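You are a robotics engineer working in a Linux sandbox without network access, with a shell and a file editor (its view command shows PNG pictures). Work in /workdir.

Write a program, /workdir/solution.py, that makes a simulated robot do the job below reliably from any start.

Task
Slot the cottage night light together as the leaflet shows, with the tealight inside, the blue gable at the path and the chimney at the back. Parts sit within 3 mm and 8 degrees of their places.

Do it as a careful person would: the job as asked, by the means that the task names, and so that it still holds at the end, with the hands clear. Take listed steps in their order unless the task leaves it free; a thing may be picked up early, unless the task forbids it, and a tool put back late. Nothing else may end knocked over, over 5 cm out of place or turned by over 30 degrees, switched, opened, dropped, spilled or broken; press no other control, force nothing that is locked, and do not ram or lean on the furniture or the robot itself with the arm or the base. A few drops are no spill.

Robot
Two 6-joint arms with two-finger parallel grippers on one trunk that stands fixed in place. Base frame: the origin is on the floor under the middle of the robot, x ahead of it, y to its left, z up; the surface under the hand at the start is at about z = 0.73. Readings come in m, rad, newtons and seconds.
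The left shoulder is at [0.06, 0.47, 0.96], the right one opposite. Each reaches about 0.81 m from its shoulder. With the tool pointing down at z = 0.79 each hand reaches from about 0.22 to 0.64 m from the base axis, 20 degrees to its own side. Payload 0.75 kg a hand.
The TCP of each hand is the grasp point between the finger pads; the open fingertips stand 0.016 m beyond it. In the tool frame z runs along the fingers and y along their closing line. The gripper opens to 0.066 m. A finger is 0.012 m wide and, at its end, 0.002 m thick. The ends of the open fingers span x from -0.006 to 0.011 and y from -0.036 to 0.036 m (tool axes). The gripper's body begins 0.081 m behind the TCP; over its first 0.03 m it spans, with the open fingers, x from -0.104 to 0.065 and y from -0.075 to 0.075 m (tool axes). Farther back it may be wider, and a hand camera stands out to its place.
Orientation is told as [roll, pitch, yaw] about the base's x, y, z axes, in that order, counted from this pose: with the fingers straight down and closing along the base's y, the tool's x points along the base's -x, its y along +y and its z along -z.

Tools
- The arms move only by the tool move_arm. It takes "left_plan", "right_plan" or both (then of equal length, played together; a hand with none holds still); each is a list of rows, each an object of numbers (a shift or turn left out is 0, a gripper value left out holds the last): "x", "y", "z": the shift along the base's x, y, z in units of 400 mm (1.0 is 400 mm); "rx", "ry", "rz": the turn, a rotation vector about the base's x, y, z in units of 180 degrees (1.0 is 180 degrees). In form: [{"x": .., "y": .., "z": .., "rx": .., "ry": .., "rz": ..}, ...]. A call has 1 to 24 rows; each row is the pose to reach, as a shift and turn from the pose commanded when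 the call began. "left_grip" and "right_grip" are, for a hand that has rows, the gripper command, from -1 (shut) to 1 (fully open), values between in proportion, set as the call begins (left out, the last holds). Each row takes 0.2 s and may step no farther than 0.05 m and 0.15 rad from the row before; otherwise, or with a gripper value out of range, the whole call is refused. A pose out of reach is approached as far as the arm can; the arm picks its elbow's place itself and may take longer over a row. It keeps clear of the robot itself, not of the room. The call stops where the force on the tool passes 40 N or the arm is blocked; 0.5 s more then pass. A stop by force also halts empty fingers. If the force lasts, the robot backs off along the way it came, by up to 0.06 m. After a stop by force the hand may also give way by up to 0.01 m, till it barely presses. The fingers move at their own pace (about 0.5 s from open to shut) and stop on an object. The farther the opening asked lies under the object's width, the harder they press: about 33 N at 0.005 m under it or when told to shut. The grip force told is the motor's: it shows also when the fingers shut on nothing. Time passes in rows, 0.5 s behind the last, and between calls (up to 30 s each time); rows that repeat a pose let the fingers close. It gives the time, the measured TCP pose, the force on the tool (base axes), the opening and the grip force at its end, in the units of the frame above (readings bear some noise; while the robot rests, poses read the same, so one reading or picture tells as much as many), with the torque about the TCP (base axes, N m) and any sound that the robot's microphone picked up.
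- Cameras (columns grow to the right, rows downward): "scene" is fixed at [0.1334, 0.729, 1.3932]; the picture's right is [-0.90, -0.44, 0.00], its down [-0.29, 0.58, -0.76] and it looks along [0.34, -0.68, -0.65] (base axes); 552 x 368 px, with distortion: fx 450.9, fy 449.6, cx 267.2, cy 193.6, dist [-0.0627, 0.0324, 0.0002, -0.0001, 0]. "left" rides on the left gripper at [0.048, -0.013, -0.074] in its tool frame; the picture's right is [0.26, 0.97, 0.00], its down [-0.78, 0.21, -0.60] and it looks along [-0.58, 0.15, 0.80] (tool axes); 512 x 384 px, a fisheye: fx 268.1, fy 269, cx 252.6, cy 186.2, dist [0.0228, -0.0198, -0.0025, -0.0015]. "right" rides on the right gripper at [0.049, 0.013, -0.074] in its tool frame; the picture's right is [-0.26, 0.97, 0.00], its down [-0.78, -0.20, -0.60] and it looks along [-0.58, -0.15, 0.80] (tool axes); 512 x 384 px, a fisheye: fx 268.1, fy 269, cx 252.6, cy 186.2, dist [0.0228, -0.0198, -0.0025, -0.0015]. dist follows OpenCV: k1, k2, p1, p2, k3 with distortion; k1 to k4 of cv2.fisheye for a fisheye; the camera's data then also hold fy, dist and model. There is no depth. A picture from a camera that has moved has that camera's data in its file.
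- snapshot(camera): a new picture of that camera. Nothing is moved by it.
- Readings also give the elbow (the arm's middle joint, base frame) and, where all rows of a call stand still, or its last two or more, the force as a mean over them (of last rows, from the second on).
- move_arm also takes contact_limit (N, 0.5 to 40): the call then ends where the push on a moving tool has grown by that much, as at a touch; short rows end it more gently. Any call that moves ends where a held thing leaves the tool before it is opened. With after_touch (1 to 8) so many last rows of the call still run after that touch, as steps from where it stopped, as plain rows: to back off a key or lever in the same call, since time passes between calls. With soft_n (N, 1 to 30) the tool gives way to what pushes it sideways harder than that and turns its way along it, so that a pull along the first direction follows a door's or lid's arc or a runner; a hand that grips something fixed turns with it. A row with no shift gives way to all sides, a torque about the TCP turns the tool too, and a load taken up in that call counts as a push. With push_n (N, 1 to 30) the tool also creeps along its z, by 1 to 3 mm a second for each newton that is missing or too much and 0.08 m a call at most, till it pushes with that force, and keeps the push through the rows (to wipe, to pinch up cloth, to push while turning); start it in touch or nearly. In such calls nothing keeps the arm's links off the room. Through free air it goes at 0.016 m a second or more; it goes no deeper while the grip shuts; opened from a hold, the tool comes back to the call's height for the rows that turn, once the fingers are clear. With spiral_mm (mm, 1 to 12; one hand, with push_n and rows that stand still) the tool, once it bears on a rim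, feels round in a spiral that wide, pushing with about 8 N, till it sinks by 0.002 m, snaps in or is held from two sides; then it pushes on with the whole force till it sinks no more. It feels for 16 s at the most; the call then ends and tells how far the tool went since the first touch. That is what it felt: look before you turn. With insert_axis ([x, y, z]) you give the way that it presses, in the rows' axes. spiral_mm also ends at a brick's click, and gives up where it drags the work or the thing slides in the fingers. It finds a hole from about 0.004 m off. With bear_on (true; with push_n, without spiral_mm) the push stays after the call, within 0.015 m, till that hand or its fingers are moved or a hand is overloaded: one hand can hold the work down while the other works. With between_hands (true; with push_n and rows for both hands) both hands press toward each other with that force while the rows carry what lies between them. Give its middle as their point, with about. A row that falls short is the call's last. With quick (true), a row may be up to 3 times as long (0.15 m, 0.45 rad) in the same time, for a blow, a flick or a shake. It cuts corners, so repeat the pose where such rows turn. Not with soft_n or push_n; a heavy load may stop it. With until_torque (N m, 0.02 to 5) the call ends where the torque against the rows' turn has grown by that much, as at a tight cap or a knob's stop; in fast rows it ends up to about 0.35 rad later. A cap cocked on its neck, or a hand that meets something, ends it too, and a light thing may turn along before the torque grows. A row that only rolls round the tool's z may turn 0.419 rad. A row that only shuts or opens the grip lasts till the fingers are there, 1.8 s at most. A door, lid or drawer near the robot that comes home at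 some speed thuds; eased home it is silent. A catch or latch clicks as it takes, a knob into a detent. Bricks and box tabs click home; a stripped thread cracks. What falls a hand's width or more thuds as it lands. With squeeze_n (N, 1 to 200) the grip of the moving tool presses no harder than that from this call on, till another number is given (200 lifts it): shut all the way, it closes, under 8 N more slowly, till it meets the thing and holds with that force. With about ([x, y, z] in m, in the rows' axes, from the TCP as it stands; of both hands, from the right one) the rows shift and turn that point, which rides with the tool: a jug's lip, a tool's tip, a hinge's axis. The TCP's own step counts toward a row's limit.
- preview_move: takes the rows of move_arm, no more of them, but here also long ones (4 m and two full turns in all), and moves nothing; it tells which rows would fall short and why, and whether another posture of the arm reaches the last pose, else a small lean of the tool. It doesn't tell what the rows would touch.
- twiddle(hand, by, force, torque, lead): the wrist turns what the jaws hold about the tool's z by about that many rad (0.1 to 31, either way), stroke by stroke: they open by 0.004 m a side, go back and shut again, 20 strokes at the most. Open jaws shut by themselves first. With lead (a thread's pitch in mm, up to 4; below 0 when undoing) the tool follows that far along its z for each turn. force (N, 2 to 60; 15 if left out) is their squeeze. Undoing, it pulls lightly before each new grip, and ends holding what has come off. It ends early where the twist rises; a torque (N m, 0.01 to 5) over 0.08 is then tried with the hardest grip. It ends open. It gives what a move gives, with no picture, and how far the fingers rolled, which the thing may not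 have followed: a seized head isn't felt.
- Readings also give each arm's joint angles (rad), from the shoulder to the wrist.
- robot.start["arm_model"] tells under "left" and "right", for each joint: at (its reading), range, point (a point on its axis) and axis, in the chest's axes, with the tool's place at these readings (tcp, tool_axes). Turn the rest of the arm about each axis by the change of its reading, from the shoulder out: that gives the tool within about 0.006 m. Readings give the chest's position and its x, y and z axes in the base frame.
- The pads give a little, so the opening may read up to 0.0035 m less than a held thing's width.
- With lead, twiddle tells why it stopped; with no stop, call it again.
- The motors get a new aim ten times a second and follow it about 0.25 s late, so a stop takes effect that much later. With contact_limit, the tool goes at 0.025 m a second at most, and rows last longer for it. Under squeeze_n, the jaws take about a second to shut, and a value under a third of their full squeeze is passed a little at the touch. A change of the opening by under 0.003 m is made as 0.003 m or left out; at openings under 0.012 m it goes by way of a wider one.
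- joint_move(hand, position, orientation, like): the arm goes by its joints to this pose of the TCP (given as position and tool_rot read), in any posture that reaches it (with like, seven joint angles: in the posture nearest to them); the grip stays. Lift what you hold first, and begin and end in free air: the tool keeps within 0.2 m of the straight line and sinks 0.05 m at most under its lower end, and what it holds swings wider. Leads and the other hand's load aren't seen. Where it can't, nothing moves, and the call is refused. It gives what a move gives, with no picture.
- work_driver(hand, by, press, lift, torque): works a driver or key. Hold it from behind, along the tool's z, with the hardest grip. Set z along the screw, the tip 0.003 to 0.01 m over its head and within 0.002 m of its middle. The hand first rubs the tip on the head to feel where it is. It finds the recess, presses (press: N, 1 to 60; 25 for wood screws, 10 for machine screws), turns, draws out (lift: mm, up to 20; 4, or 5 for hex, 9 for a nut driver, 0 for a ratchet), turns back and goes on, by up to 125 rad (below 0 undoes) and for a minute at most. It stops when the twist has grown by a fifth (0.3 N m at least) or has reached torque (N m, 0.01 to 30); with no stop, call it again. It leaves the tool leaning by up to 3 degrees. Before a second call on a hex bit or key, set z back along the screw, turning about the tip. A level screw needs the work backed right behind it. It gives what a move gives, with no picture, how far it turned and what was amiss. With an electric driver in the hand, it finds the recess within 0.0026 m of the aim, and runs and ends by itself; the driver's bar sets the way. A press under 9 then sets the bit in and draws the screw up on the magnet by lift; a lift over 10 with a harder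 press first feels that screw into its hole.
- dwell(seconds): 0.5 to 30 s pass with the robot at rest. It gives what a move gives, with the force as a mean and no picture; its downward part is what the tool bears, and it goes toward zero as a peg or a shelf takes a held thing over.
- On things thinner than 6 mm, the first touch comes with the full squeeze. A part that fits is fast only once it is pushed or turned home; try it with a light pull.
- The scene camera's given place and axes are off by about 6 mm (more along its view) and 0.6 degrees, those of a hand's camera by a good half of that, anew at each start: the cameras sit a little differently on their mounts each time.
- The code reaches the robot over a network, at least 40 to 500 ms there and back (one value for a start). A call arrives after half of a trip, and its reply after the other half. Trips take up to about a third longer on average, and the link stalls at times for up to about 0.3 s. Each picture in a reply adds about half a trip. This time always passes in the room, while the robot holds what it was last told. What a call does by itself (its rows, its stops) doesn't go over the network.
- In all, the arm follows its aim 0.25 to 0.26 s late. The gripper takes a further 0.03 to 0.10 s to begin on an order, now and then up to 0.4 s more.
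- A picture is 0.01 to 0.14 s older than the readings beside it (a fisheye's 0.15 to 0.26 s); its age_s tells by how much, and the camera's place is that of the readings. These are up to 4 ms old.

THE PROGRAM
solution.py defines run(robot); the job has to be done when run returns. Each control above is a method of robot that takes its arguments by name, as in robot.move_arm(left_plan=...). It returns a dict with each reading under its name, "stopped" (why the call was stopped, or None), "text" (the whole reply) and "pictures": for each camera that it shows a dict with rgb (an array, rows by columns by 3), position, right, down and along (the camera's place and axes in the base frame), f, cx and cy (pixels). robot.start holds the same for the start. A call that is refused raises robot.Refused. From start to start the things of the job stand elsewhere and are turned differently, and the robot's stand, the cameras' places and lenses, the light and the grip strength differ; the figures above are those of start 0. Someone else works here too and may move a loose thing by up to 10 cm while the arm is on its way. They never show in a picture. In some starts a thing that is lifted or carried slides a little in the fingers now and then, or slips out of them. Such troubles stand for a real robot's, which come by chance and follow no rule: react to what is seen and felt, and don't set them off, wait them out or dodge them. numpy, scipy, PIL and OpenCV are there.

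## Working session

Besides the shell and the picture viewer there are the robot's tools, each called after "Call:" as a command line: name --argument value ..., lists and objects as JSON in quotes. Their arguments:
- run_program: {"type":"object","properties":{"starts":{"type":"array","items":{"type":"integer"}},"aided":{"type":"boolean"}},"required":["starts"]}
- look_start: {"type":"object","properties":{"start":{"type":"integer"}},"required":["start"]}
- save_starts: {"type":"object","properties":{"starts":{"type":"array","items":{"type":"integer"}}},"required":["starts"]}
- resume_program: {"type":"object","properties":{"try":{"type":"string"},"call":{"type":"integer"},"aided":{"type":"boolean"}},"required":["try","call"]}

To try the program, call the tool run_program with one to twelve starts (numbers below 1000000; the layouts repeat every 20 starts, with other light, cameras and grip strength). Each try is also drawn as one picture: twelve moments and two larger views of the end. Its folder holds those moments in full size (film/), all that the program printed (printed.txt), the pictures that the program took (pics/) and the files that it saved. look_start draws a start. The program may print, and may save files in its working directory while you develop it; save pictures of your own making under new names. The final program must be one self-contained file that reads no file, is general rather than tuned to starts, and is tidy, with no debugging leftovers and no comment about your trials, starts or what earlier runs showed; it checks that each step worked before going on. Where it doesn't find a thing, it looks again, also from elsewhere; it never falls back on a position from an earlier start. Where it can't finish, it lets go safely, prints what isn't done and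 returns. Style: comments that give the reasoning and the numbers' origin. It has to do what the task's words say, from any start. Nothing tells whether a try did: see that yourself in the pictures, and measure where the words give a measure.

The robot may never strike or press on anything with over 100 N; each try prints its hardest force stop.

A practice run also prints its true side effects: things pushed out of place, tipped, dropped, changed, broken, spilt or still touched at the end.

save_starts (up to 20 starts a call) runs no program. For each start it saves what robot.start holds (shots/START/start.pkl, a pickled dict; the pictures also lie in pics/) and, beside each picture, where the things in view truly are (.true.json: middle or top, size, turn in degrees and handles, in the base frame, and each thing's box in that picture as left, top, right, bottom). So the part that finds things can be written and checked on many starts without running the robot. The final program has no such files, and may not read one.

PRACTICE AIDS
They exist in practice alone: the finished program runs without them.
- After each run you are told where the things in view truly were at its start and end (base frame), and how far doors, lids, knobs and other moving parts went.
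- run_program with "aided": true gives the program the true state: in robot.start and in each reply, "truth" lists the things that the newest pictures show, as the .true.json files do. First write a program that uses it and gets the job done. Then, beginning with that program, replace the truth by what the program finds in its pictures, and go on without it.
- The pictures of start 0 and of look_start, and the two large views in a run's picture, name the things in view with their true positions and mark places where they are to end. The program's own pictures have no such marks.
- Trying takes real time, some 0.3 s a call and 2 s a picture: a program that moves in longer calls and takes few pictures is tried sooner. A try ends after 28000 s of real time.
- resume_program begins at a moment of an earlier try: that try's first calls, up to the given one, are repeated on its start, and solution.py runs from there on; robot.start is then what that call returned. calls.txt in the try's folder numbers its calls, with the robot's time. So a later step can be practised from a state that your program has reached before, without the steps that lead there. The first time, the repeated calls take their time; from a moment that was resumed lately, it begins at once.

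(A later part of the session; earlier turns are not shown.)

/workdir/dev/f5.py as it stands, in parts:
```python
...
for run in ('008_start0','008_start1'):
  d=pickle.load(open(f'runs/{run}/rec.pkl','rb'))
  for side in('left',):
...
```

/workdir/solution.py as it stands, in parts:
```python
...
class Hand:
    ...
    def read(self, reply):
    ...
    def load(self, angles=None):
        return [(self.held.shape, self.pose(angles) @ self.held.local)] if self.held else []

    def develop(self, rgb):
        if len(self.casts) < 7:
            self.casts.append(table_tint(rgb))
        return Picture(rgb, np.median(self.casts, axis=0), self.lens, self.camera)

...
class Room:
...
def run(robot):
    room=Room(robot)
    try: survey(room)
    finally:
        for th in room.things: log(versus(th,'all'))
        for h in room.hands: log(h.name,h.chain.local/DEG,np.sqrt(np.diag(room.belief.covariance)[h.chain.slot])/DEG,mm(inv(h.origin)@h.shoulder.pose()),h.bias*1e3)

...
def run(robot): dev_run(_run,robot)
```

```bash
cd /workdir; cat src/40_room.py src/50_find.py src/70_job.py
```

```text
# ---------------------------------------------------------------------------------------------
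# The room: what is in the way, how to get past it, and where to look from
# ---------------------------------------------------------------------------------------------

TABLE = 0.73
TRUNK = solid(((-50, 180), (-600, 600), (760, 840)), ((-25, 145), (385, 555), (840, 930)), ((-25, 145), (-555, -385), (840, 930)))
# From their foot: the leaflet on its stand, which leans back by 30 degrees, and other work beside it.
LEAFLET = Shape().block(box((0, 300), (-250, 300), (0,)) + box((170, 300), (-250, 300), (300,))).done()
CLUTTER = solid(((0, 200), (-800, -300), (0, 110)))


class Room:
    def __init__(self, robot):
        self.belief = Belief()
        self.random = np.random.default_rng(0)
        self.table = Frame(self.belief, None, flat(z=TABLE), spread(0, 0, 3, 0.1, 0.1, 0))
        self.hands = self.left, self.right = [Hand(robot, self.belief, name) for name in ("left", "right")]
        self.left.partner, self.right.partner = self.right, self.left
        self.base, self.racks, self.parts, self.slots = make_kit(self.belief)
        self.things = [self.base] + self.racks + self.parts
        self.ahead, self.aside = 0.53, 0.6  # so far the table is known to be free of fixtures
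        self.margin = 0.045  # until the cameras have shown the arms' errors, which reach some centimetres

    def solids(self, without=()):
        """The things that stand somewhere."""
        held = [hand.held for hand in self.hands]
        return [(thing.shape, thing.pose()) for thing in self.things if thing.known and thing not in held + list(without)]

    def make_space(self, thing):
        """The leaflet and the other work stand behind whatever is found in front of them."""
        x, y, _ = carry(thing.pose(), thing.shape.corners).T
        self.ahead = x[np.abs(y) < 0.25].max(initial=self.ahead)
        self.aside = x[y < -0.25].max(initial=self.aside)

    def fixtures(self):
        return [(TRUNK, np.eye(4)), (LEAFLET, flat(self.ahead + 0.03, 0, TABLE)), (CLUTTER, flat(self.aside + 0.04, 0, TABLE))]

    def obstacles(self, hand):
        return self.solids() + self.fixtures() + hand.partner.solids() + hand.partner.load()

    @staticmethod
    def gap(moving, obstacles):
        lowest = min(carry(T, shape.corners)[:, 2].min() for shape, T in moving)
        return min(lowest - TABLE, clearance(moving, obstacles))

    def route(self, hand, goal, obstacles):
        """Stops in joint space that lead to the goal past the obstacles, or None."""
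        ends = [hand.angles, goal]

        def gap(angles):
            return self.gap(hand.solids(angles) + hand.load(angles), obstacles)
        tight = [(hand.pose(angles), gap(angles)) for angles in ends]

        def free(a, b):
            path = joint_line(a, b, 0.015)
            if not allowed(path, -0.04).all():
                return False
            for angles in self.random.permutation(path):
                # Where an end of the way is tight, the gap has to widen with the distance from it.
                needed = min(there - 0.002 + 0.2 * apart(T, hand.pose(angles))[0] for T, there in tight)
                if gap(angles) < min(self.margin, needed):
                    return False
            return True

        def raised(angles, height):
            """Higher up, and drawn toward the shoulder as far as the arm's reach needs it."""
            T = hand.pose(angles)
            inward = unit((hand.origin - T)[:3, 3] * (1, 1, 0))
            tries = hand.angles_for(np.array([shifted(T, height * UP + pull * inward) for pull in np.arange(0, 0.1, 0.01)]))
            return tries[np.argmax(allowed(tries))]

        if free(*ends):
            return [goal]
        for height in (0.03, 0.06, 0.1, 0.15):
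            top = max(T[2, 3] for T, _ in tight) + height
            for stops in ([raised(angles, height) for angles in ends],
                          [raised(angles, top - T[2, 3]) for angles, (T, _) in zip(ends, tight)]):
                if free(*stops) and free(ends[0], stops[0]) and free(stops[1], goal):
                    return stops + [goal]
        # Otherwise two trees of random stops grow from the ends until they meet.
        trees = [[[angles]] for angles in ends]
        for turn in range(160):
            mine, other = trees[turn % 2], trees[1 - turn % 2]
            parent = mine[self.random.integers(len(mine))]
            stop = raised(parent[-1], self.random.uniform(0, 0.08)) + self.random.normal(size=6) * (0.1, 0.08, 0.1, 0.15, 0.15, 0.3)
            if free(parent[-1], stop):
                mine.append(parent + [stop])
                for branch in other[::-1][:3]:
                    if free(stop, branch[-1]):
                        first, second = (branch, mine[-1]) if turn % 2 else (mine[-1], branch)
                        return first[1:] + second[::-1]
        return None

    def travel(self, hand, goal, may_ask=True):
        """Takes the hand to these joint angles; the other arm makes way if it has to."""
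        partner = hand.partner.solids() + hand.partner.load()
        blocked = may_ask and clearance(hand.solids(goal) + hand.load(goal), partner) < 0.012
        stops = None if blocked else self.route(hand, goal, self.obstacles(hand))
        if stops is None:
            if not may_ask:
                raise Trouble(f"no free way for the {hand.name} arm")
            self.go_home(hand.partner, may_ask=False)
            return self.travel(hand, goal, may_ask=False)
        path = [hand.angles]
        for stop in stops:
            # The arm trails its command and would cut a corner, unless it waits there for a row.
            path += list(joint_line(path[-1], stop, 0.04)) + [stop]
        before = path[-3] if len(path) > 3 else hand.angles
        hand.follow(path[1:], rest=0)
        hand.learn(before)
        if apart(hand.pose(), hand.pose(goal))[0] > 0.02:
            hand.take_over()
            raise Trouble(f"the {hand.name} arm fell short of its goal")

    def go_home(self, hand, may_ask=True):
        self.travel(hand, hand.angles_for(tool_pose(0.33, 0.36 * hand.side, 0.98)), may_ask)

    def viewpoint(self, hand, points, distances, dislike, targets=(), others=None, roam=False):
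        """Joint angles from which the hand's camera sees most of the points.

        dislike rates lines of sight. The targets don't count as hiding the points. others are further
        solids to look past and to keep off; without them the other arm is taken to make way.
        With roam, a pose unlike the present one is preferred to a near one.
        """
        count, random = 5000, self.random
        centre = (points.min(0) + points.max(0)) / 2
        sight = unit(random.normal(size=(count, 3)))
        sight[:, 2] = -np.abs(sight[:, 2])
        # The picture is free of the fingers from 6 to 27 degrees off the tool's axis.
        aim = unit(np.c_[random.uniform(-0.5, -0.1, count), random.uniform(-0.2, 0.2, count), np.ones(count)])
        poses = np.tile(np.eye(4), (count, 1, 1))
        poses[:, :3, :3] = axes_along(sight, random.normal(size=(count, 3))) @ np.swapaxes(axes_along(aim, X), 1, 2)
        distance = random.uniform(*distances, count)
        poses[:, :3, 3] = centre - sight * distance[:, None] - poses[:, :3, :3] @ hand.camera.local[:3, 3]
        angles = hand.angles_for(poses)
        cost = dislike(sight) + 2 * distance + (-0.1 if roam else 0.06) * norm(angles - hand.angles) + 0.1 * np.abs(angles[:, 3])
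        cost[~allowed(angles, 0.06)] = np.inf
        obstacles, screens = self.solids() + self.fixtures(), self.solids(targets) + (others or [])
        best, least, tried = None, np.inf, 0
        for i in np.argsort(cost)[:150]:
            if cost[i] >= least or tried == 25:
                break
            own = hand.solids(angles[i]) + hand.load(angles[i])
            if self.gap(own, obstacles) < self.margin + 0.005 or clearance(own, others or []) < 0.035:
                continue
            view = inv(poses[i] @ hand.camera.local)
            unseen = 1 - hand.lens.shows(carry(view, points), [(shape, view @ T) for shape, T in own + screens], 12).mean()
            tried += 1
            if cost[i] + 2 * unseen < least:
                best, least = angles[i], cost[i] + 2 * unseen
        return best

    def view(self, hand, points, distances, dislike, targets=()):
        """A picture of these points."""
        for farther in (1, 1.4, 2):
            angles = self.viewpoint(hand, points, np.multiply(distances, farther), dislike, targets)
            if angles is not None:
                break
        else:
            raise Trouble(f"no place for the {hand.name} camera to look from")
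        if abs(hand.partner.pose()[1, 3] - points[:, 1].mean()) < 0.2:
            self.go_home(hand.partner)
        self.travel(hand, angles)
        return hand.snapshot()

    def see(self, pictures, wanted):
        """Corrects the belief by fresh pictures; tells which of the wanted bodies showed where they should."""
        while wanted:
            fit = Fit(pictures, wanted)
            for seed in (1, 2, 3):
                if any(fit.misses(body) for body in wanted):
                    fit = max(fit, Fit(pictures, wanted, seed), key=Fit.merit)
            missed = [body for body in wanted if fit.misses(body)]
            if not missed:
                fit.accept()
                return [body for body in wanted if fit.support(body) >= Fit.ENOUGH]
            wanted = [body for body in wanted if body is not min(missed, key=fit.support)]
        return []


def joint_line(a, b, step):
    """Joint angles from a to b, so close that no corner of the hand goes farther than step at a time."""
    poses = forward(np.linspace(a, b, 9))
    corners = carry(poses, [(0, 0, 0.06), (0.1, 0, -0.1), (-0.1, 0, -0.1)])
    count = int(max(8 * norm(np.diff(corners, axis=0)).max() / step, np.abs(b - a).max() / (3.3 * step))) + 1
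    return np.linspace(a, b, count + 1)[1:]


def axes_along(z, hint):
    y = unit(np.cross(z, hint))
    return np.stack([np.cross(y, z), y, z], -1)


def outline(bodies, count=60):
    """Some points on the bodies' edges, in the room."""
    return np.vstack([carry(body.pose(), body.shape.points[::len(body.shape.points) * len(bodies) // count + 1]) for body in bodies])


def from_above(degrees, bearing=None, weight=1.0):
    """Rates lines of sight by how far they are from looking down so steeply, and along a bearing either way."""
    def dislike(sight):
        cost = np.abs(np.arcsin(-sight[:, 2]) - degrees * DEG)
        if bearing is not None:
            cost = cost + 0.7 * (1 - np.abs(unit(sight[:, :2]) @ unit(bearing[:2])))
        return weight * cost
    return dislike


# ---------------------------------------------------------------------------------------------
# Finding things: colours tell where to look, edges tell whether it is the thing and how it lies
# ---------------------------------------------------------------------------------------------

WHOLE_TABLE = ((0.16, 0.82), (-0.6, 0.6))
LOOKOUTS = [(0.44, -0.28), (0.62, -0.3), (0.38, 0.0), (0.6, -0.05), (0.4, -0.46), (0.42, 0.3), (0.6, 0.25), (0.27, -0.15)]
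IN_SLOT = spread(0.7, 0.7, 0.3, 1.5, 0.5, 0.7)  # the play of a panel in its slot
NUDGED = spread(1.5, 1.5, 0, 0, 0, 0.7)  # how far a board may slide when something on it is handled


def top_view(room, picture, area, cell, z):
    """The picture laid onto a level plane: the places of its cells, their colours, and which of them show."""
    grid = np.stack(np.meshgrid(*(np.arange(*span, cell) for span in area), [z], indexing="ij"), -1)[:, :, 0]
    view = inv(picture.camera.pose())
    points = carry(view, grid)
    screens = room.solids([room.base] + room.racks) + [solid for hand in room.hands for solid in hand.solids() + hand.load()]
    coarse = points[1::3, 1::3]
    shown = picture.lens.shows(coarse.reshape(-1, 3), [(shape, view @ T) for shape, T in screens]).reshape(coarse.shape[:2])
    shown = cv2.resize(cv2.erode(shown.astype(np.uint8), np.ones((3, 3))), grid.shape[1::-1], interpolation=cv2.INTER_NEAREST)
    return grid, sample(picture.rgb, picture.lens.pixels(points)), shown > 0


def evidence(rgb, shown, paints, cell):
    """For each cell from 0.75 (one of the paints) to -0.25 (none); 0 where it doesn't show."""
    tints, light = tint(rgb), cv2.blur(rgb.mean(-1), (3, 3)) + 8
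    # White and black have the table's tint; they are told by being lighter or darker than all around them.
    around = np.ones((int(0.05 / cell) | 1,) * 2, np.uint8)
    filled = np.where(shown, light, np.median(light[shown]) if shown.any() else 100).astype(np.float32)
    best = np.zeros(shown.shape)
    for paint in paints:
        like = np.minimum(2 * likeness(tints, paint), 1)
        if paint == WHITE:
            like *= ((light / cv2.morphologyEx(filled, cv2.MORPH_OPEN, around) - 1.08) / 0.12).clip(0, 1)
        if paint == BLACK:
            like *= ((cv2.morphologyEx(filled, cv2.MORPH_CLOSE, around) / light - 1.6) / 0.6).clip(0, 1)
        best = np.maximum(best, like)
    return ((best - 0.25) * shown).astype(np.float32)


def resting(thing, down):
    """The thing as it rests on z = 0 with that side down, its middle over the origin."""
    turn = swing(down, -UP) if down[2] < 0.99 else rot(np.pi * X)
    corners = thing.shape.corners @ turn.T
    return pose(-np.r_[(corners.min(0) + corners.max(0))[:2] / 2, corners[:, 2].min()], turn)


def sightings(room, picture, thing, area, cell, downs):
    """Where the picture has the thing's colours in its outline and not around it: (score, pose), best first."""
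    found = []
    for down in downs:
        rest = resting(thing, down)
        corners = carry(rest, thing.shape.corners)
        flat_thing = thing in room.racks + [room.base]
        grid, rgb, shown = top_view(room, picture, area, cell, TABLE + (corners[:, 2].max() if flat_thing else 0.006 + corners[:, 2].mean()))
        signs = evidence(rgb, shown, thing.paints, cell)
        ring = max(3, int(0.25 * thing.shape.radius / cell))
        half = int(norm(corners[:, :2]).max() / cell) + ring + 1
        yaws = [0] if thing.round and abs(down[2]) > 0.9 else np.arange(0, 180, 5) if flat_thing else np.arange(0, 360, 15)
        for yaw in yaws:
            inside = np.zeros((2 * half + 1,) * 2, np.uint8)
            cells = np.round(carry(at(0, 0, 0, yaw), corners)[:, 1::-1] / cell + half).astype(np.int32)
            cv2.fillConvexPoly(inside, cv2.convexHull(cells), 1)
            outside = cv2.dilate(inside, np.ones((2 * ring + 1,) * 2, np.uint8)) - inside
            scores = cv2.filter2D(signs, -1, inside / inside.sum() - outside / outside.sum(), borderType=cv2.BORDER_CONSTANT)
            for _ in range(4):
                i, j = np.unravel_index(np.argmax(scores), scores.shape)
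                if scores[i, j] > 0.2:
                    found.append((scores[i, j], flat(*grid[i, j, :2], TABLE, yaw * DEG) @ rest))
                cv2.circle(scores, (int(j), int(i)), half, 0, -1)
    return sorted(found, key=lambda sighting: -sighting[0])


def stand(room, thing, T, doubt):
    """Lets the thing rest at a pose that is given on the table, on whatever lies there; doubt is in mm and degrees."""
    foot = carry(T, thing.shape.probes)
    foot = foot[foot[:, 2] < TABLE + 0.003]
    parent, lift, unsure = room.table, 0.0, (0.5, 0.5)
    for board in room.racks + [room.base]:
        if board.known and thing in room.parts:
            beyond = (np.abs(carry(inv(board.pose()), foot)[:, :2]) - board.shape.corners.max(0)[:2]).max(1)
            height = -board.shape.corners[:, 2].min()
            if beyond.max() < -0.008:
                parent, lift, unsure = board, height, (0.7, 1.5)
            elif beyond.min() < 0.008:  # it may lean on the edge
                lift, unsure = height / 2, (6, np.clip(np.degrees(0.7 * height / np.ptp(foot[:, :2], axis=0).max()), 5, 16))
    local = inv(parent.pose()) @ shifted(T, lift * UP)
    thing.attach(parent, local, np.zeros(6))
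    thing.loosen(spread(doubt[0], doubt[0], unsure[0], unsure[1], unsure[1], doubt[1]), pose(thing.middle()))


def recognise(room, picture, thing, poses, doubt):
    """Fits the thing at each pose, a rack along with its panels, and keeps the best if its edges show."""
    panels = [part for part, (rack, _) in room.slots.items() if rack is thing]
    for part in panels:
        part.attach(thing, room.slots[part][1], IN_SLOT)
    best = None
    for T in poses:
        stand(room, thing, T, doubt)
        for seed in (0, 1):
            fit = Fit([picture], [thing] + panels, seed)
            if fit.support(thing) >= Fit.ENOUGH and (best is None or fit.merit() > best[0].merit()):
                best = fit, T
    if best:
        stand(room, thing, best[1], doubt)
        best[0].accept()
    for body in [thing] + panels:
        body.known = best is not None
    return thing.known


def distinct(sighted, count, distance, angle):
    """The best few poses that differ from each other by so much."""
    poses = []
    for _, T in sighted:
        if len(poses) < count and all(d > distance or a > angle for d, a in (apart(T, other) for other in poses)):
            poses.append(T)
    return poses


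def confirm(room, hand, thing, distances):
    """Looks from the side: that shows how high the thing lies and, for roof and pot, which way round."""
    lead = 0.0
    for _ in range(4):
        bearing = rot(room.random.uniform(0, np.pi) * UP) @ X
        picture = room.view(hand, outline([thing]), distances, from_above(32 if thing.double is not None else 45, bearing), [thing])
        if thing.double is not None:
            saved, merits = room.belief.saved(), []
            for local in (thing.local, thing.local @ thing.double):
                thing.attach(thing.parent, local, spread(2, 2, 2, 3, 3, 3))
                merits.append(max(Fit([picture], [thing], seed).merit() for seed in (0, 1)))
            room.belief.restore(saved)
            lead += merits[0] - merits[1]
            if lead < 0:
                thing.attach(thing.parent, thing.local @ thing.double, spread(2, 2, 2, 3, 3, 3))
                lead = -lead
        if not room.see([picture], [thing]):
            return False
        if thing.double is None or lead > 14:  # the few edges that differ have all shown once
            break
    return True


def examine(room, thing, spot, downs):
    """Takes a close look at a spot; tells whether the thing is there."""
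    hand = room.left if spot[1] > 0.02 else room.right
    size = thing.shape.radius
    distances = (0.13 + 0.6 * size, 0.18 + size)
    picture = room.view(hand, spot + size * BEARINGS[BEARINGS[:, 2] >= 0] * (0.8, 0.8, 0.2), distances, from_above(75))
    area = [(middle - size - 0.05, middle + size + 0.05) for middle in spot[:2]]
    sighted = sightings(room, picture, thing, area, max(0.0012, size / 45), downs)
    if thing in room.parts:
        poses, doubt = distinct(sighted, 4 + 2 * len(downs), 0.015, 0.45), (3.5, 7)
    else:
        poses, doubt = [T @ twin for T in distinct(sighted, 2, 0.03, 0.4) for twin in thing.twins], (8, 3)
    if recognise(room, picture, thing, poses, doubt) and thing in room.parts:
        sight = unit(thing.middle() - hand.camera.pose()[:3, 3])
        thing.loosen(spread(0, 0, 4, 0, 0, 0), pose(thing.middle(), axes_along(sight, X)))
        thing.known = confirm(room, hand, thing, distances)
    if thing.known:
        room.make_space(thing)
    return thing.known


def search(room, things, near, fallen=False):
    """Finds things, beginning where they are expected. fallen lets them lie in any way from the first."""
    for thing in things:
        thing.known = False
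    lookouts = [near[:2]] + sorted(LOOKOUTS, key=lambda spot: norm(np.subtract(spot, near[:2])))
    for second_round in (False, True):
        tried = []
        for x, y in lookouts:
            wanted = [thing for thing in things if not thing.known]
            if not wanted:
                return
            points = np.array([(x + i, y + j, TABLE + 0.02) for i, j in product((-0.09, -0.03, 0.03, 0.09), repeat=2)])
            bearing = rot(room.random.uniform(0, np.pi) * UP) @ X
            picture = room.view(room.left if y > 0.02 else room.right, points, (0.27, 0.34), from_above(68, bearing, 0.5))
            hints = []
            for thing in wanted:
                downs = thing.downs if fallen or second_round or thing.round else thing.downs[:1]
                sighted = sightings(room, picture, thing, WHOLE_TABLE, 0.002 if thing.round else 0.004, downs[:2])
                for score, T in sighted:
                    spot = carry(T, thing.shape.middle)
                    # The leaflet shows the same things in the same colours.
                    hints.append((score - 0.2 * (spot[0] > 0.58 and abs(spot[1]) < 0.27), thing, spot, downs))
            looks = dict.fromkeys(wanted, 0)
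            for score, thing, spot, downs in sorted(hints, key=lambda hint: -hint[0]):
                new = all(other is not thing or norm((spot - place)[:2]) > 0.03 for other, place in tried)
                if new and not thing.known and looks[thing] < 2 and score > (0.2 if second_round else 0.3):
                    looks[thing] += 1
                    tried.append((thing, spot))
                    examine(room, thing, spot, downs)
    missing = [thing.name for thing in things if not thing.known]
    if missing:
        raise Trouble("couldn't find the " + " and the ".join(missing))


# ---------------------------------------------------------------------------------------------
# The job
# ---------------------------------------------------------------------------------------------

def survey(room):
    """Finds everything, and learns the errors of the arms and their cameras on the way."""
    for hand in room.hands:
        room.see([hand.develop(hand.robot.start["pictures"][hand.name]["rgb"])], hand.fingers)
        hand.take_over()
    for hand in room.hands:
        hand.follow(hand.line(shifted(hand.pose(), (0, 0.06 * hand.side, 0))))
        room.see([hand.snapshot()], hand.fingers)
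    room.go_home(room.right)
    search(room, [room.base], (0.46, 0.04))
    for hand, rack in zip(room.hands, room.racks):
        # The base's slots make it the best mark; each view has the wrist at other angles.
        for turn in range(5):
            bearing = rot(turn * 72 * DEG * UP) @ X
            points = outline([room.base])
            angles = room.viewpoint(hand, points, (0.2, 0.28), from_above((75, 45)[turn % 2], bearing), roam=True)
            if angles is not None:
                room.travel(hand, angles)
                room.see([hand.snapshot()], [room.base] + hand.fingers)
        search(room, [rack], (0.42, 0.32 * hand.side))
        room.go_home(hand)
    search(room, [part for part in room.parts if part not in room.slots], LOOKOUTS[0])
    room.margin = 0.014
```

```bash
cd /workdir; cat build.py dev/hooks.py dev/dv.py dev/x3.py dev/s1.py
```

```text
"""build.py            -> final solution.py
build.py dev [x.py]  -> with hooks (and an experiment that defines run)"""
import sys,glob
s=''.join(open(f).read() for f in sorted(glob.glob('/workdir/src/*.py')))
if len(sys.argv)>1:
    s+=open('/workdir/dev/hooks.py').read()
    for f in sys.argv[2:]: s+='\n'+open(f).read()
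    s+='\n_run=run\ndef run(robot): dev_run(_run,robot)\n'
open('/workdir/solution.py','w').write(s); compile(s,'solution.py','exec')


# ===== development hooks (never part of the final file) =====
import pickle, time, traceback
np.set_printoptions(linewidth=200,suppress=True,precision=2)
LOGF=open('log.txt','w'); CALLS=[]; MOVES=[]; TRUTH={}; COUNT=[0]; DRAW=[True]
def log(*a): print('[%d]'%len(CALLS),*a,file=LOGF,flush=True)
class Recorder:
    def __init__(s,robot):
        s.r=robot; s.start=robot.start; s.Refused=robot.Refused; s.note(robot.start)
    def note(s,o):
        if o.get('truth'): tr=o['truth']; tr=tr['things'] if isinstance(tr,dict) else tr; TRUTH['now']=tr; TRUTH.setdefault('all',[]).extend(tr)
    def __getattr__(s,name):
        def call(**kw):
            try: o=getattr(s.r,name)(**kw)
            except s.Refused as e: CALLS.append((name,kw,str(e))); log('REFUSED',name,e); raise
            s.note(o); c=dict(o)
            if c.get('pictures'): c['pictures']={k:{**v,'rgb':cv2.imencode('.png',v['rgb'])[1]} for k,v in c['pictures'].items()}
            CALLS.append((name,kw,c))
            if o.get('stopped') and name!='snapshot': log('STOPPED',o['stopped'])
            for line in o['text'].split('\n'):
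                if 'sound' in line or 'heard' in line: log('SOUND',line)
            return o
        return call
def draw(fit,i=0,s=1.5):
    pc=fit.pictures[i]; im=cv2.resize(pc.rgb.clip(0,255).astype(np.uint8),None,fx=s,fy=s,interpolation=cv2.INTER_CUBIC); first=0
    for b,e in fit.found:
        if e.picture is pc:
            for uv,h in zip(e.uv,fit.hits[first:first+len(e.uv)]):
                cv2.circle(im,tuple(np.round(((uv+.5)*s-.5)*16).astype(int)),11,(0,255,255) if h else (255,0,255),-1,cv2.LINE_AA,4)
        first+=len(e.uv)
    return np.ascontiguousarray(im[::-1,::-1])
def show(fit,tag):
    COUNT[0]+=1
    log('fit%03d'%COUNT[0],tag,' '.join('%s %.2f(%d)'%(b.name,fit.support(b),fit.count(b)[1]) for b in fit.wanted),'chi %.1f'%(fit.x@fit.x))
    if DRAW[0]: cv2.imwrite('f%03d.jpg'%COUNT[0],np.hstack([draw(fit,i) for i in range(len(fit.pictures))])[...,::-1],[1,88])
_accept=Fit.accept
def accept(s): show(s,'ok'); _accept(s)
Fit.accept=accept
_send=Hand.send
def send(s,commands,**o):
    a=s.angles; c0=s.command; r=_send(s,commands,**o); MOVES.append((s.name,len(CALLS),a,c0,np.array(commands),s.angles,s.opening,o,s.bias.copy())); return r
Hand.send=send
def mm(T): return np.r_[T[:3,3]*1e3,rot_vector(T[:3,:3])/DEG]
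def traced(f,fmt=lambda *a,**k:''):
    def g(*a,**k):
        t=time.process_time(); log('>',f.__name__,fmt(*a,**k))
        try: r=f(*a,**k)
        except Trouble as e: log('<',f.__name__,'TROUBLE',e); raise
        log('<',f.__name__,r if isinstance(r,(bool,float,np.bool_)) else '','%.1fs'%(time.process_time()-t)); return r
    return g
examine=traced(examine,lambda room,th,spot,d:'%s %s'%(th.name,spot*1e3))
search=traced(search,lambda room,th,near,**k:[t.name for t in th])
_sightings=sightings
def sightings(room,pc,th,area,cell,downs):
    S=_sightings(room,pc,th,area,cell,downs); best=distinct(S,3,.03,9)
    log('  sighted',th.name,[('%.2f'%[s for s,T in S if T is B][0],(B[:2,3]*1e3).round().tolist()) for B in best])
    if pc.__dict__.setdefault('saved',0)==0: pc.saved=1; cv2.imwrite('s%03d.jpg'%len(CALLS),pc.rgb.clip(0,255).astype(np.uint8)[::-1,::-1,::-1])
    return S
NAMES={'base':'cottage base','left rack':'wall board','right rack':'roof board','tealight':'battery tealight','blue gable':'door gable','side wall':'side wall panel','roof':'cottage roof','snowman':'snowman figure','fence':'picket fence'}
def versus(th,key='now'):
    c=[t for t in TRUTH.get(key,[]) if t['name']==NAMES.get(th.name,th.name)]
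    if not c or not th.known: return '%s known=%s'%(th.name,th.known)
    t=min(c,key=lambda t:norm(th.middle()-t['centre']))
    return '%s off %s yaw %.1f tilt %.1f/%s'%(th.name,((th.middle()-t['centre'])*1e3).round(1),wrap(yaw_of(th.pose())-t['yaw']*DEG)/DEG,tilt_of(th.pose())/DEG,t.get('tilt'))
def dev_run(body,robot):
    r=Recorder(robot); t=time.time()
    try: body(r)
    except Exception: log(traceback.format_exc()); print(traceback.format_exc()[-600:])
    finally: log('cpu',time.process_time(),'wall',time.time()-t); pickle.dump(dict(start=robot.start,calls=CALLS,moves=MOVES),open('rec.pkl','wb'))
import sys,glob,pickle,os,json,time; sys.path.insert(0,'/workdir/dev')
exec(compile('\n'.join(open(f).read() for f in sorted(glob.glob('/workdir/src/*.py'))),'src','exec'))
from geo import sv,camT,toolT
np.set_printoptions(linewidth=200,suppress=True,precision=2)
def draw(fit,i=0,s=1.5):
    pc=fit.pictures[i]; im=cv2.resize(pc.rgb.clip(0,255).astype(np.uint8),None,fx=s,fy=s,interpolation=cv2.INTER_CUBIC); first=0
    for b,e in fit.found:
        if e.picture is pc:
            for uv,h in zip(e.uv,fit.hits[first:first+len(e.uv)]):
                cv2.circle(im,tuple(np.round(((uv+.5)*s-.5)*16).astype(int)),11,(0,255,255) if h else (255,0,255),-1,cv2.LINE_AA,4)
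        first+=len(e.uv)
    return np.ascontiguousarray(im[::-1,::-1])
def tile(ims,cols,name='/workdir/v/a.png'):
    ims=list(ims)
    while len(ims)%cols: ims.append(ims[0]*0)
    sv(name,np.vstack([np.hstack(ims[i:i+cols]) for i in range(0,len(ims),cols)]))
class Still:
    def __init__(s,n): s.start=pickle.load(open(f'/workdir/shots/{n}/start.pkl','rb')); s.truth=json.load(open(glob.glob(f'/workdir/shots/{n}/pics/*scene*.true.json')[0]))['things']
    def true(s,name): return [t for t in s.truth if t['name']==name]
def mm(T): return np.r_[T[:3,3]*1e3,rot_vector(T[:3,:3])/DEG]
def run(robot):
    room=Room(robot)
    try: survey(room)
    finally:
        for th in room.things: log(versus(th,'all'))
        for h in room.hands: log(h.name,h.chain.local/DEG,np.sqrt(np.diag(room.belief.covariance)[h.chain.slot])/DEG,mm(inv(h.origin)@h.shoulder.pose()),h.bias*1e3)
from dv import *
ims=[]
for n in map(int,sys.argv[1:]):
    r=Still(n); t=time.time(); room=Room(r); out='%d %.1fs'%(n,time.time()-t)
    for h in room.hands:
        pc=h.develop(r.start['pictures'][h.name]['rgb'])
        ok=room.see([pc],h.fingers); f=Fit([pc],h.fingers); out+=' | fing %.2f %.2f'%tuple(f.support(b) for b in h.fingers)
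        rack=room.racks[h.side<0]
        for th,name,area in((rack,'wall board' if h.side>0 else 'roof board',((.2,.7),(.1,.6) if h.side>0 else (-.55,-.05))),(room.base,'cottage base',((.2,.7),(-.25,.35)))):
            t=time.time(); S=sightings(room,pc,th,area,.004,th.downs)
            if not S: out+=' %s none'%th.name; continue
            Ts=distinct(S,2,.02,.2); Ts=Ts[:1]+([Ts[0]@HALF_TURN] if th is room.base else [])
            ok=recognise(room,pc,th,Ts,(14,4)); tr=r.true(name)
            f=Fit([pc],[th]); out+=' %s sc %.2f ok %d sup %.2f(%d) %.1fs'%(th.name[-4:],S[0][0],ok,f.support(th),f.count(th)[1],time.time()-t)
            if tr: out+=' %s %.0f'%((th.middle()-tr[0]['centre'])[:2].round(3)*1e3,wrap(yaw_of(th.pose())-tr[0]['yaw']*DEG)/DEG)
        f=Fit([pc],[b for b in (rack,room.base) if b.known]+h.fingers); ims.append(draw(f,0,1))
        th.known=False
    print(out)
tile(ims[:12],4)
```

```bash
cd /workdir; cat runs/011_start2/log.txt | cut -c1-200 | sed -n 20,120p; ls runs/011_start2
```

```text
[34]   sighted left rack [('0.46', [472.0, 320.0])]
[34] fit011 ok left rack 0.78(203) blue gable 0.59(18) window gable 0.87(177) side wall 0.92(70) side wall 0.94(93) tabbed tree half 0.82(58) tabbed tree half 0.77(43) fence 0.68(21) fence 0.90(70) ch
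[34] < examine True 2.3s
[34] < search  2.5s
[38] fit012 ok base 0.99(389) finger 0.92(75) finger 0.89(72) chi 1.2
[40] fit013 ok base 0.97(362) finger 0.87(75) finger 0.89(72) chi 6.4
[42] fit014 ok base 0.98(524) finger 0.92(75) finger 0.91(72) chi 1.9
[44] fit015 ok base 0.99(389) finger 0.92(75) finger 0.79(72) chi 4.9
[47] fit016 ok base 0.99(455) finger 0.81(75) finger 0.93(72) chi 2.2
[47] > search ['right rack']
[49]   sighted right rack [('0.65', [416.0, -328.0])]
[49] > examine right rack [ 416. -328.  736.]
[51]   sighted right rack [('0.65', [423.0, -329.0])]
[51] fit017 ok right rack 0.94(193) pointed tree half 0.71(17) pointed tree half 0.00(0) chi 0.7
[51] < examine True 1.4s
[51] < search  1.6s
[52] > search ['tealight', 'roof', 'chimney pot', 'snowman']
[54]   sighted tealight [('0.66', [620.0, 153.0]), ('0.64', [652.0, -531.0]), ('0.62', [432.0, -194.0])]
[54]   sighted roof [('0.64', [596.0, -392.0])]
[54]   sighted chimney pot [('0.25', [469.0, -6.0]), ('0.24', [499.0, -6.0])]
[54]   sighted snowman [('0.82', [370.0, -412.0]), ('0.72', [564.0, -320.0]), ('0.63', [302.0, -375.0])]
[54] > examine snowman [ 370.  -412.   755.5]
[56]   sighted snowman [('0.78', [370.0, -416.0]), ('0.59', [342.0, -478.0]), ('0.54', [294.0, -347.0])]
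[56] fit018 ok snowman 0.78(87) chi 9.8
[59] fit019 ok snowman 0.74(71) chi 4.5
[59] < examine True 1.5s
[59] > examine roof [ 596.  -392.   765.7]
[61]   sighted roof [('0.58', [601.0, -396.0])]
[61] fit020 ok roof 0.73(208) chi 8.1
[63] fit021 ok roof 0.91(109) chi 1.7
[63] < examine True 2.5s
[63] > examine tealight [ 632. -526.  749.]
[65]   sighted tealight [('0.63', [658.0, -533.0]), ('0.63', [639.0, -558.0]), ('0.61', [621.0, -488.0])]
[65] < examine False 1.0s
[65] > examine tealight [ 432.  -194.   750.7]
[67]   sighted tealight [('0.60', [444.0, -175.0]), ('0.59', [449.0, -205.0]), ('0.25', [474.0, -194.0])]
[67] < examine False 1.2s
[69]   sighted tealight [('0.64', [302.0, -278.0]), ('0.63', [320.0, -251.0]), ('0.61', [596.0, -477.0])]
[69]   sighted chimney pot [('0.21', [408.0, -46.0])]
[69] > examine tealight [ 320. -268.  749.]
[71]   sighted tealight [('0.88', [318.0, -278.0]), ('0.56', [333.0, -230.0]), ('0.55', [259.0, -248.0])]
[71] fit022 ok tealight 0.64(88) chi 2.5
[73] < examine False 1.4s
[73] > examine tealight [ 596. -456.  749.]
[75]   sighted tealight [('0.48', [629.0, -490.0]), ('0.47', [545.0, -423.0]), ('0.44', [564.0, -508.0])]
[75] < examine False 1.3s
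[77]   sighted tealight [('0.67', [634.0, -457.0]), ('0.65', [647.0, -485.0]), ('0.60', [303.0, -270.0])]
[77]   sighted chimney pot []
[77] > examine tealight [ 634. -478.  749.]
[79]   sighted tealight [('0.57', [645.0, -493.0]), ('0.50', [629.0, -465.0]), ('0.49', [604.0, -491.0])]
[79] < examine False 1.2s
[79] > examine tealight [ 290. -272.  749.]
[81]   sighted tealight [('0.90', [307.0, -267.0]), ('0.59', [314.0, -269.0]), ('0.49', [338.0, -207.0])]
[81] fit023 ok tealight 0.56(89) chi 2.2
[83] < examine False 1.5s
[85]   sighted tealight [('0.69', [320.0, -270.0]), ('0.67', [295.0, -251.0]), ('0.65', [285.0, -319.0])]
[85]   sighted chimney pot [('0.78', [428.0, -462.0]), ('0.21', [440.0, -172.0]), ('0.21', [498.0, -148.0])]
[85] > examine chimney pot [ 428.   -475.93  739.85]
[87]   sighted chimney pot [('0.78', [428.0, -464.0])]
[87] < examine False 1.2s
[87] > examine tealight [ 270. -304.  749.]
[89]   sighted tealight [('0.77', [310.0, -275.0]), ('0.54', [318.0, -263.0]), ('0.47', [274.0, -329.0])]
[89] fit024 ok tealight 0.59(87) chi 2.1
[91] < examine False 1.7s
[91] > examine tealight [ 522. -194.  749.]
[93]   sighted tealight [('0.60', [522.0, -165.0]), ('0.49', [493.0, -180.0]), ('0.44', [464.0, -183.0])]
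[93] < examine False 1.2s
[95]   sighted tealight [('0.68', [327.0, -287.0]), ('0.67', [301.0, -265.0]), ('0.51', [402.0, 185.0])]
[95]   sighted chimney pot []
[95] > examine tealight [382. 180. 749.]
[97]   sighted tealight [('0.46', [387.0, 185.0]), ('0.42', [383.0, 215.0]), ('0.39', [422.0, 239.0])]
[97] < examine False 1.2s
[97] > examine tealight [424. 190. 749.]
[99]   sighted tealight [('0.41', [482.0, 193.0]), ('0.40', [468.0, 229.0]), ('0.38', [468.0, 260.0])]
[99] < examine False 1.1s
[101]   sighted tealight [('0.58', [634.0, 167.0]), ('0.57', [461.0, -184.0]), ('0.52', [430.0, -192.0])]
[101]   sighted chimney pot []
[101] > examine tealight [540. 200. 749.]
[103]   sighted tealight [('0.36', [542.0, 233.0]), ('0.28', [542.0, 242.0])]
[103] < examine False 1.1s
[103] > examine tealight [ 522. -160.  749.]
[105]   sighted tealight [('0.59', [512.0, -172.0]), ('0.55', [542.0, -167.0]), ('0.44', [577.0, -102.0])]
[105] < examine False 1.1s
[109]   sighted tealight [('0.56', [436.0, -174.0]), ('0.53', [444.0, 373.0]), ('0.51', [478.0, 373.0])]
[109]   sighted chimney pot [('0.40', [408.0, -42.0]), ('0.28', [436.0, -16.0]), ('0.24', [440.0, -47.0])]
[109] > examine tealight [464. 378. 749.]
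[111]   sighted tealight [('0.55', [458.0, 362.0]), ('0.44', [522.0, 432.0]), ('0.43', [512.0, 463.0])]
[111] < examine False 1.1s
[111] > examine tealight [404. 346. 749.]
[113]   sighted tealight [('0.46', [340.0, 320.0]), ('0.45', [456.0, 345.0]), ('0.43', [452.0, 375.0])]
[113] < examine False 1.0s
[113] > examine chimney pot [408.  -42.  743.5]
[115]   sighted chimney pot []
[115] < examine False 0.2s
[117]   sighted tealight [('0.64', [741.0, 240.0]), ('0.60', [772.0, 239.0]), ('0.57', [615.0, 222.0])]
[117]   sighted chimney pot [('0.32', [408.0, -34.0]), ('0.30', [436.0, -22.0]), ('0.23', [734.0, 121.0])]
[117] > examine tealight [544. 324. 749.]
[119]   sighted tealight [('0.51', [529.0, 313.0]), ('0.50', [550.0, 337.0]), ('0.44', [622.0, 321.0])]
[119] < examine False 1.2s
[119] > examine tealight [762. 240. 749.]
[121]   sighted tealight [('0.50', [709.0, 226.0]), ('0.49', [769.0, 197.0]), ('0.48', [744.0, 180.0])]
calls.txt
f001.jpg
f002.jpg
f003.jpg
f004.jpg
f005.jpg
f006.jpg
f007.jpg
f008.jpg
f009.jpg
f010.jpg
f011.jpg
f012.jpg
f013.jpg
f014.jpg
f015.jpg
f016.jpg
f017.jpg
f018.jpg
f019.jpg
f020.jpg
f021.jpg
f022.jpg
f023.jpg
f024.jpg
f025.jpg
f026.jpg
f027.jpg
film
film.png
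log.txt
pics
printed.txt
rec.pkl
s009.jpg
s012.jpg
s032.jpg
s034.jpg
s049.jpg
s051.jpg
s054.jpg
s056.jpg
s061.jpg
s065.jpg
s067.jpg
s069.jpg
s071.jpg
s075.jpg
s077.jpg
s079.jpg
s081.jpg
s085.jpg
s087.jpg
s089.jpg
s093.jpg
s095.jpg
s097.jpg
s099.jpg
s101.jpg
s103.jpg
s105.jpg
s109.jpg
s111.jpg
s113.jpg
s115.jpg
s117.jpg
s119.jpg
s121.jpg
s123.jpg
s125.jpg
s129.jpg
s131.jpg
s133.jpg
s135.jpg
s137.jpg
s139.jpg
s141.jpg
s143.jpg
s145.jpg
s147.jpg
s149.jpg
s153.jpg
s155.jpg
s159.jpg
s161.jpg
s163.jpg
s166.jpg
s171.jpg
s173.jpg
s175.jpg
solution.py
```

```bash
cd /workdir; python -c "
import cv2,numpy as np
fs=['s054','s069','s071','s081','s087','s089']
ims=[cv2.imread('runs/011_start2/%s.jpg'%f) for f in fs]
cv2.imwrite('v/a.png',np.vstack([np.hstack(ims[:3]),np.hstack(ims[3:])]))"
```

```text
(no output)
```

View /workdir/v/a.png

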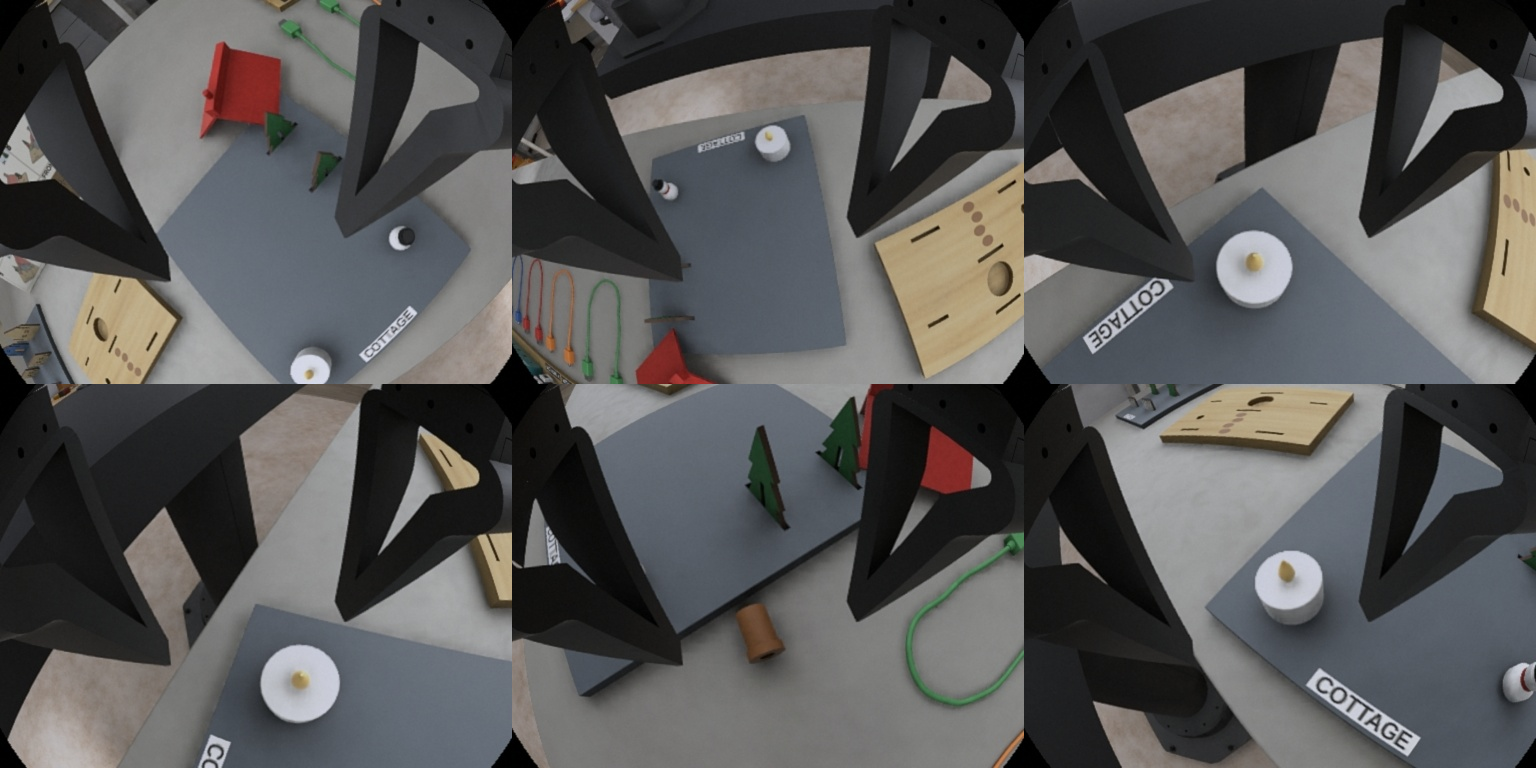

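```bash
cd /workdir; cat >> dev/hooks.py <<'EOF'
STATES={}; ROOM=[None]
_room_init=Room.__init__
def room_init(s,robot): _room_init(s,robot); ROOM[0]=s
Room.__init__=room_init
def dump_state():
    room=ROOM[0]; F=room.belief.frames; ix=lambda f:None if f is None else F.index(f)
    STATES[len(CALLS)]=dict(cov=room.belief.covariance.astype(np.float32),frames=[(ix(f.parent),f.local,getattr(f,'known',None),getattr(f,'seated',None)) for f in F],
        hands=[(h.angles,h.opening,list(h.casts),ix(h.held),h.command,h.bias.copy()) for h in room.hands],room=(room.ahead,room.aside,room.margin))
_snapshot=Hand.snapshot
def snapshot(s): p=_snapshot(s); dump_state(); return p
Hand.snapshot=snapshot
EOF
sed -i 's/dict(start=robot.start,calls=CALLS,moves=MOVES)/dict(start=robot.start,calls=CALLS,moves=MOVES,states=STATES)/' dev/hooks.py
cat > dev/replay.py <<'EOF'
"""replay.py RUN: runs RUN/solution.py (+ state dumps) on its recorded replies, to add states to rec.pkl"""
import sys,os,pickle,cv2
d=os.path.abspath(sys.argv[1]); R=pickle.load(open(d+'/rec.pkl','rb')); os.makedirs('/workdir/v/rp',exist_ok=True); os.chdir('/workdir/v/rp')
src=open(d+'/solution.py').read(); h=open('/workdir/dev/hooks.py').read()
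exec(src+'\n'+h[h.index('STATES={}'):])
class Rp:
    start=R['start']; Refused=ValueError; k=0
    def __getattr__(s,name):
        def call(**kw):
            n,_,o=R['calls'][Rp.k]; Rp.k+=1; assert n==name,(n,name,Rp.k); o=dict(o)
            if o.get('pictures'): o['pictures']={k:{**v,'rgb':cv2.imdecode(v['rgb'],1)} for k,v in o['pictures'].items()}
            return o
        return call
run(Rp()); R['states']=STATES; pickle.dump(R,open(d+'/rec.pkl','wb')); print(len(STATES),Rp.k)
EOF
cat >> dev/dv.py <<'EOF'
class Rec:
    """A recorded run; at(k) puts the room in the state after snapshot call k and gives its picture."""
    def __init__(s,run):
        s.dir=glob.glob('/workdir/runs/%s*'%run)[0]; s.R=pickle.load(open(s.dir+'/rec.pkl','rb')); s.start=s.R['start']; s.room=Room(s); s.calls=s.R['calls']
    def thing(s,name,i=0): return [t for t in s.room.things if t.name==name][i]
    def at(s,k):
        S=s.R['states'][k]; room=s.room; F=room.belief.frames; room.belief.covariance=S['cov'].astype(float)
        for f,(p,l,kn,se) in zip(F,S['frames']):
            f.parent=None if p is None else F[p]; f.local=l
            if kn is not None: f.known=kn
            if se is not None: f.seated=se
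        for h,(a,o,c,held,cmd,b) in zip(room.hands,S['hands']): h.chain.angles=a; h.opening=o; h.casts=list(c); h.held=None if held is None else F[held]; h.command=cmd; h.bias=b.copy()
        room.ahead,room.aside,room.margin=S['room']
        return s.picture(k)
    def picture(s,k):
        n,kw,o=s.calls[k-1]; h=s.room.hands[kw['camera']=='right']; s.hand=h
        return h.develop(cv2.imdecode(o['pictures'][h.name]['rgb'],1))
    def truth(s,k,name):
        tr=s.calls[k-1][2].get('truth') or []; tr=tr['things'] if isinstance(tr,dict) else tr
        return [t for t in tr if t['name']==name]
EOF
time python dev/replay.py runs/011_start2
```

```text
Traceback (most recent call last):
  File "<string>", line 1638, in dev_run
  File "<string>", line 1644, in run
  File "<string>", line 1569, in survey
  File "<string>", line 1618, in g
  File "<string>", line 1541, in search
Trouble: couldn't find the chimney pot

75 175
real	0m59.661s
user	1m42.659s
sys	0m0.431s
```

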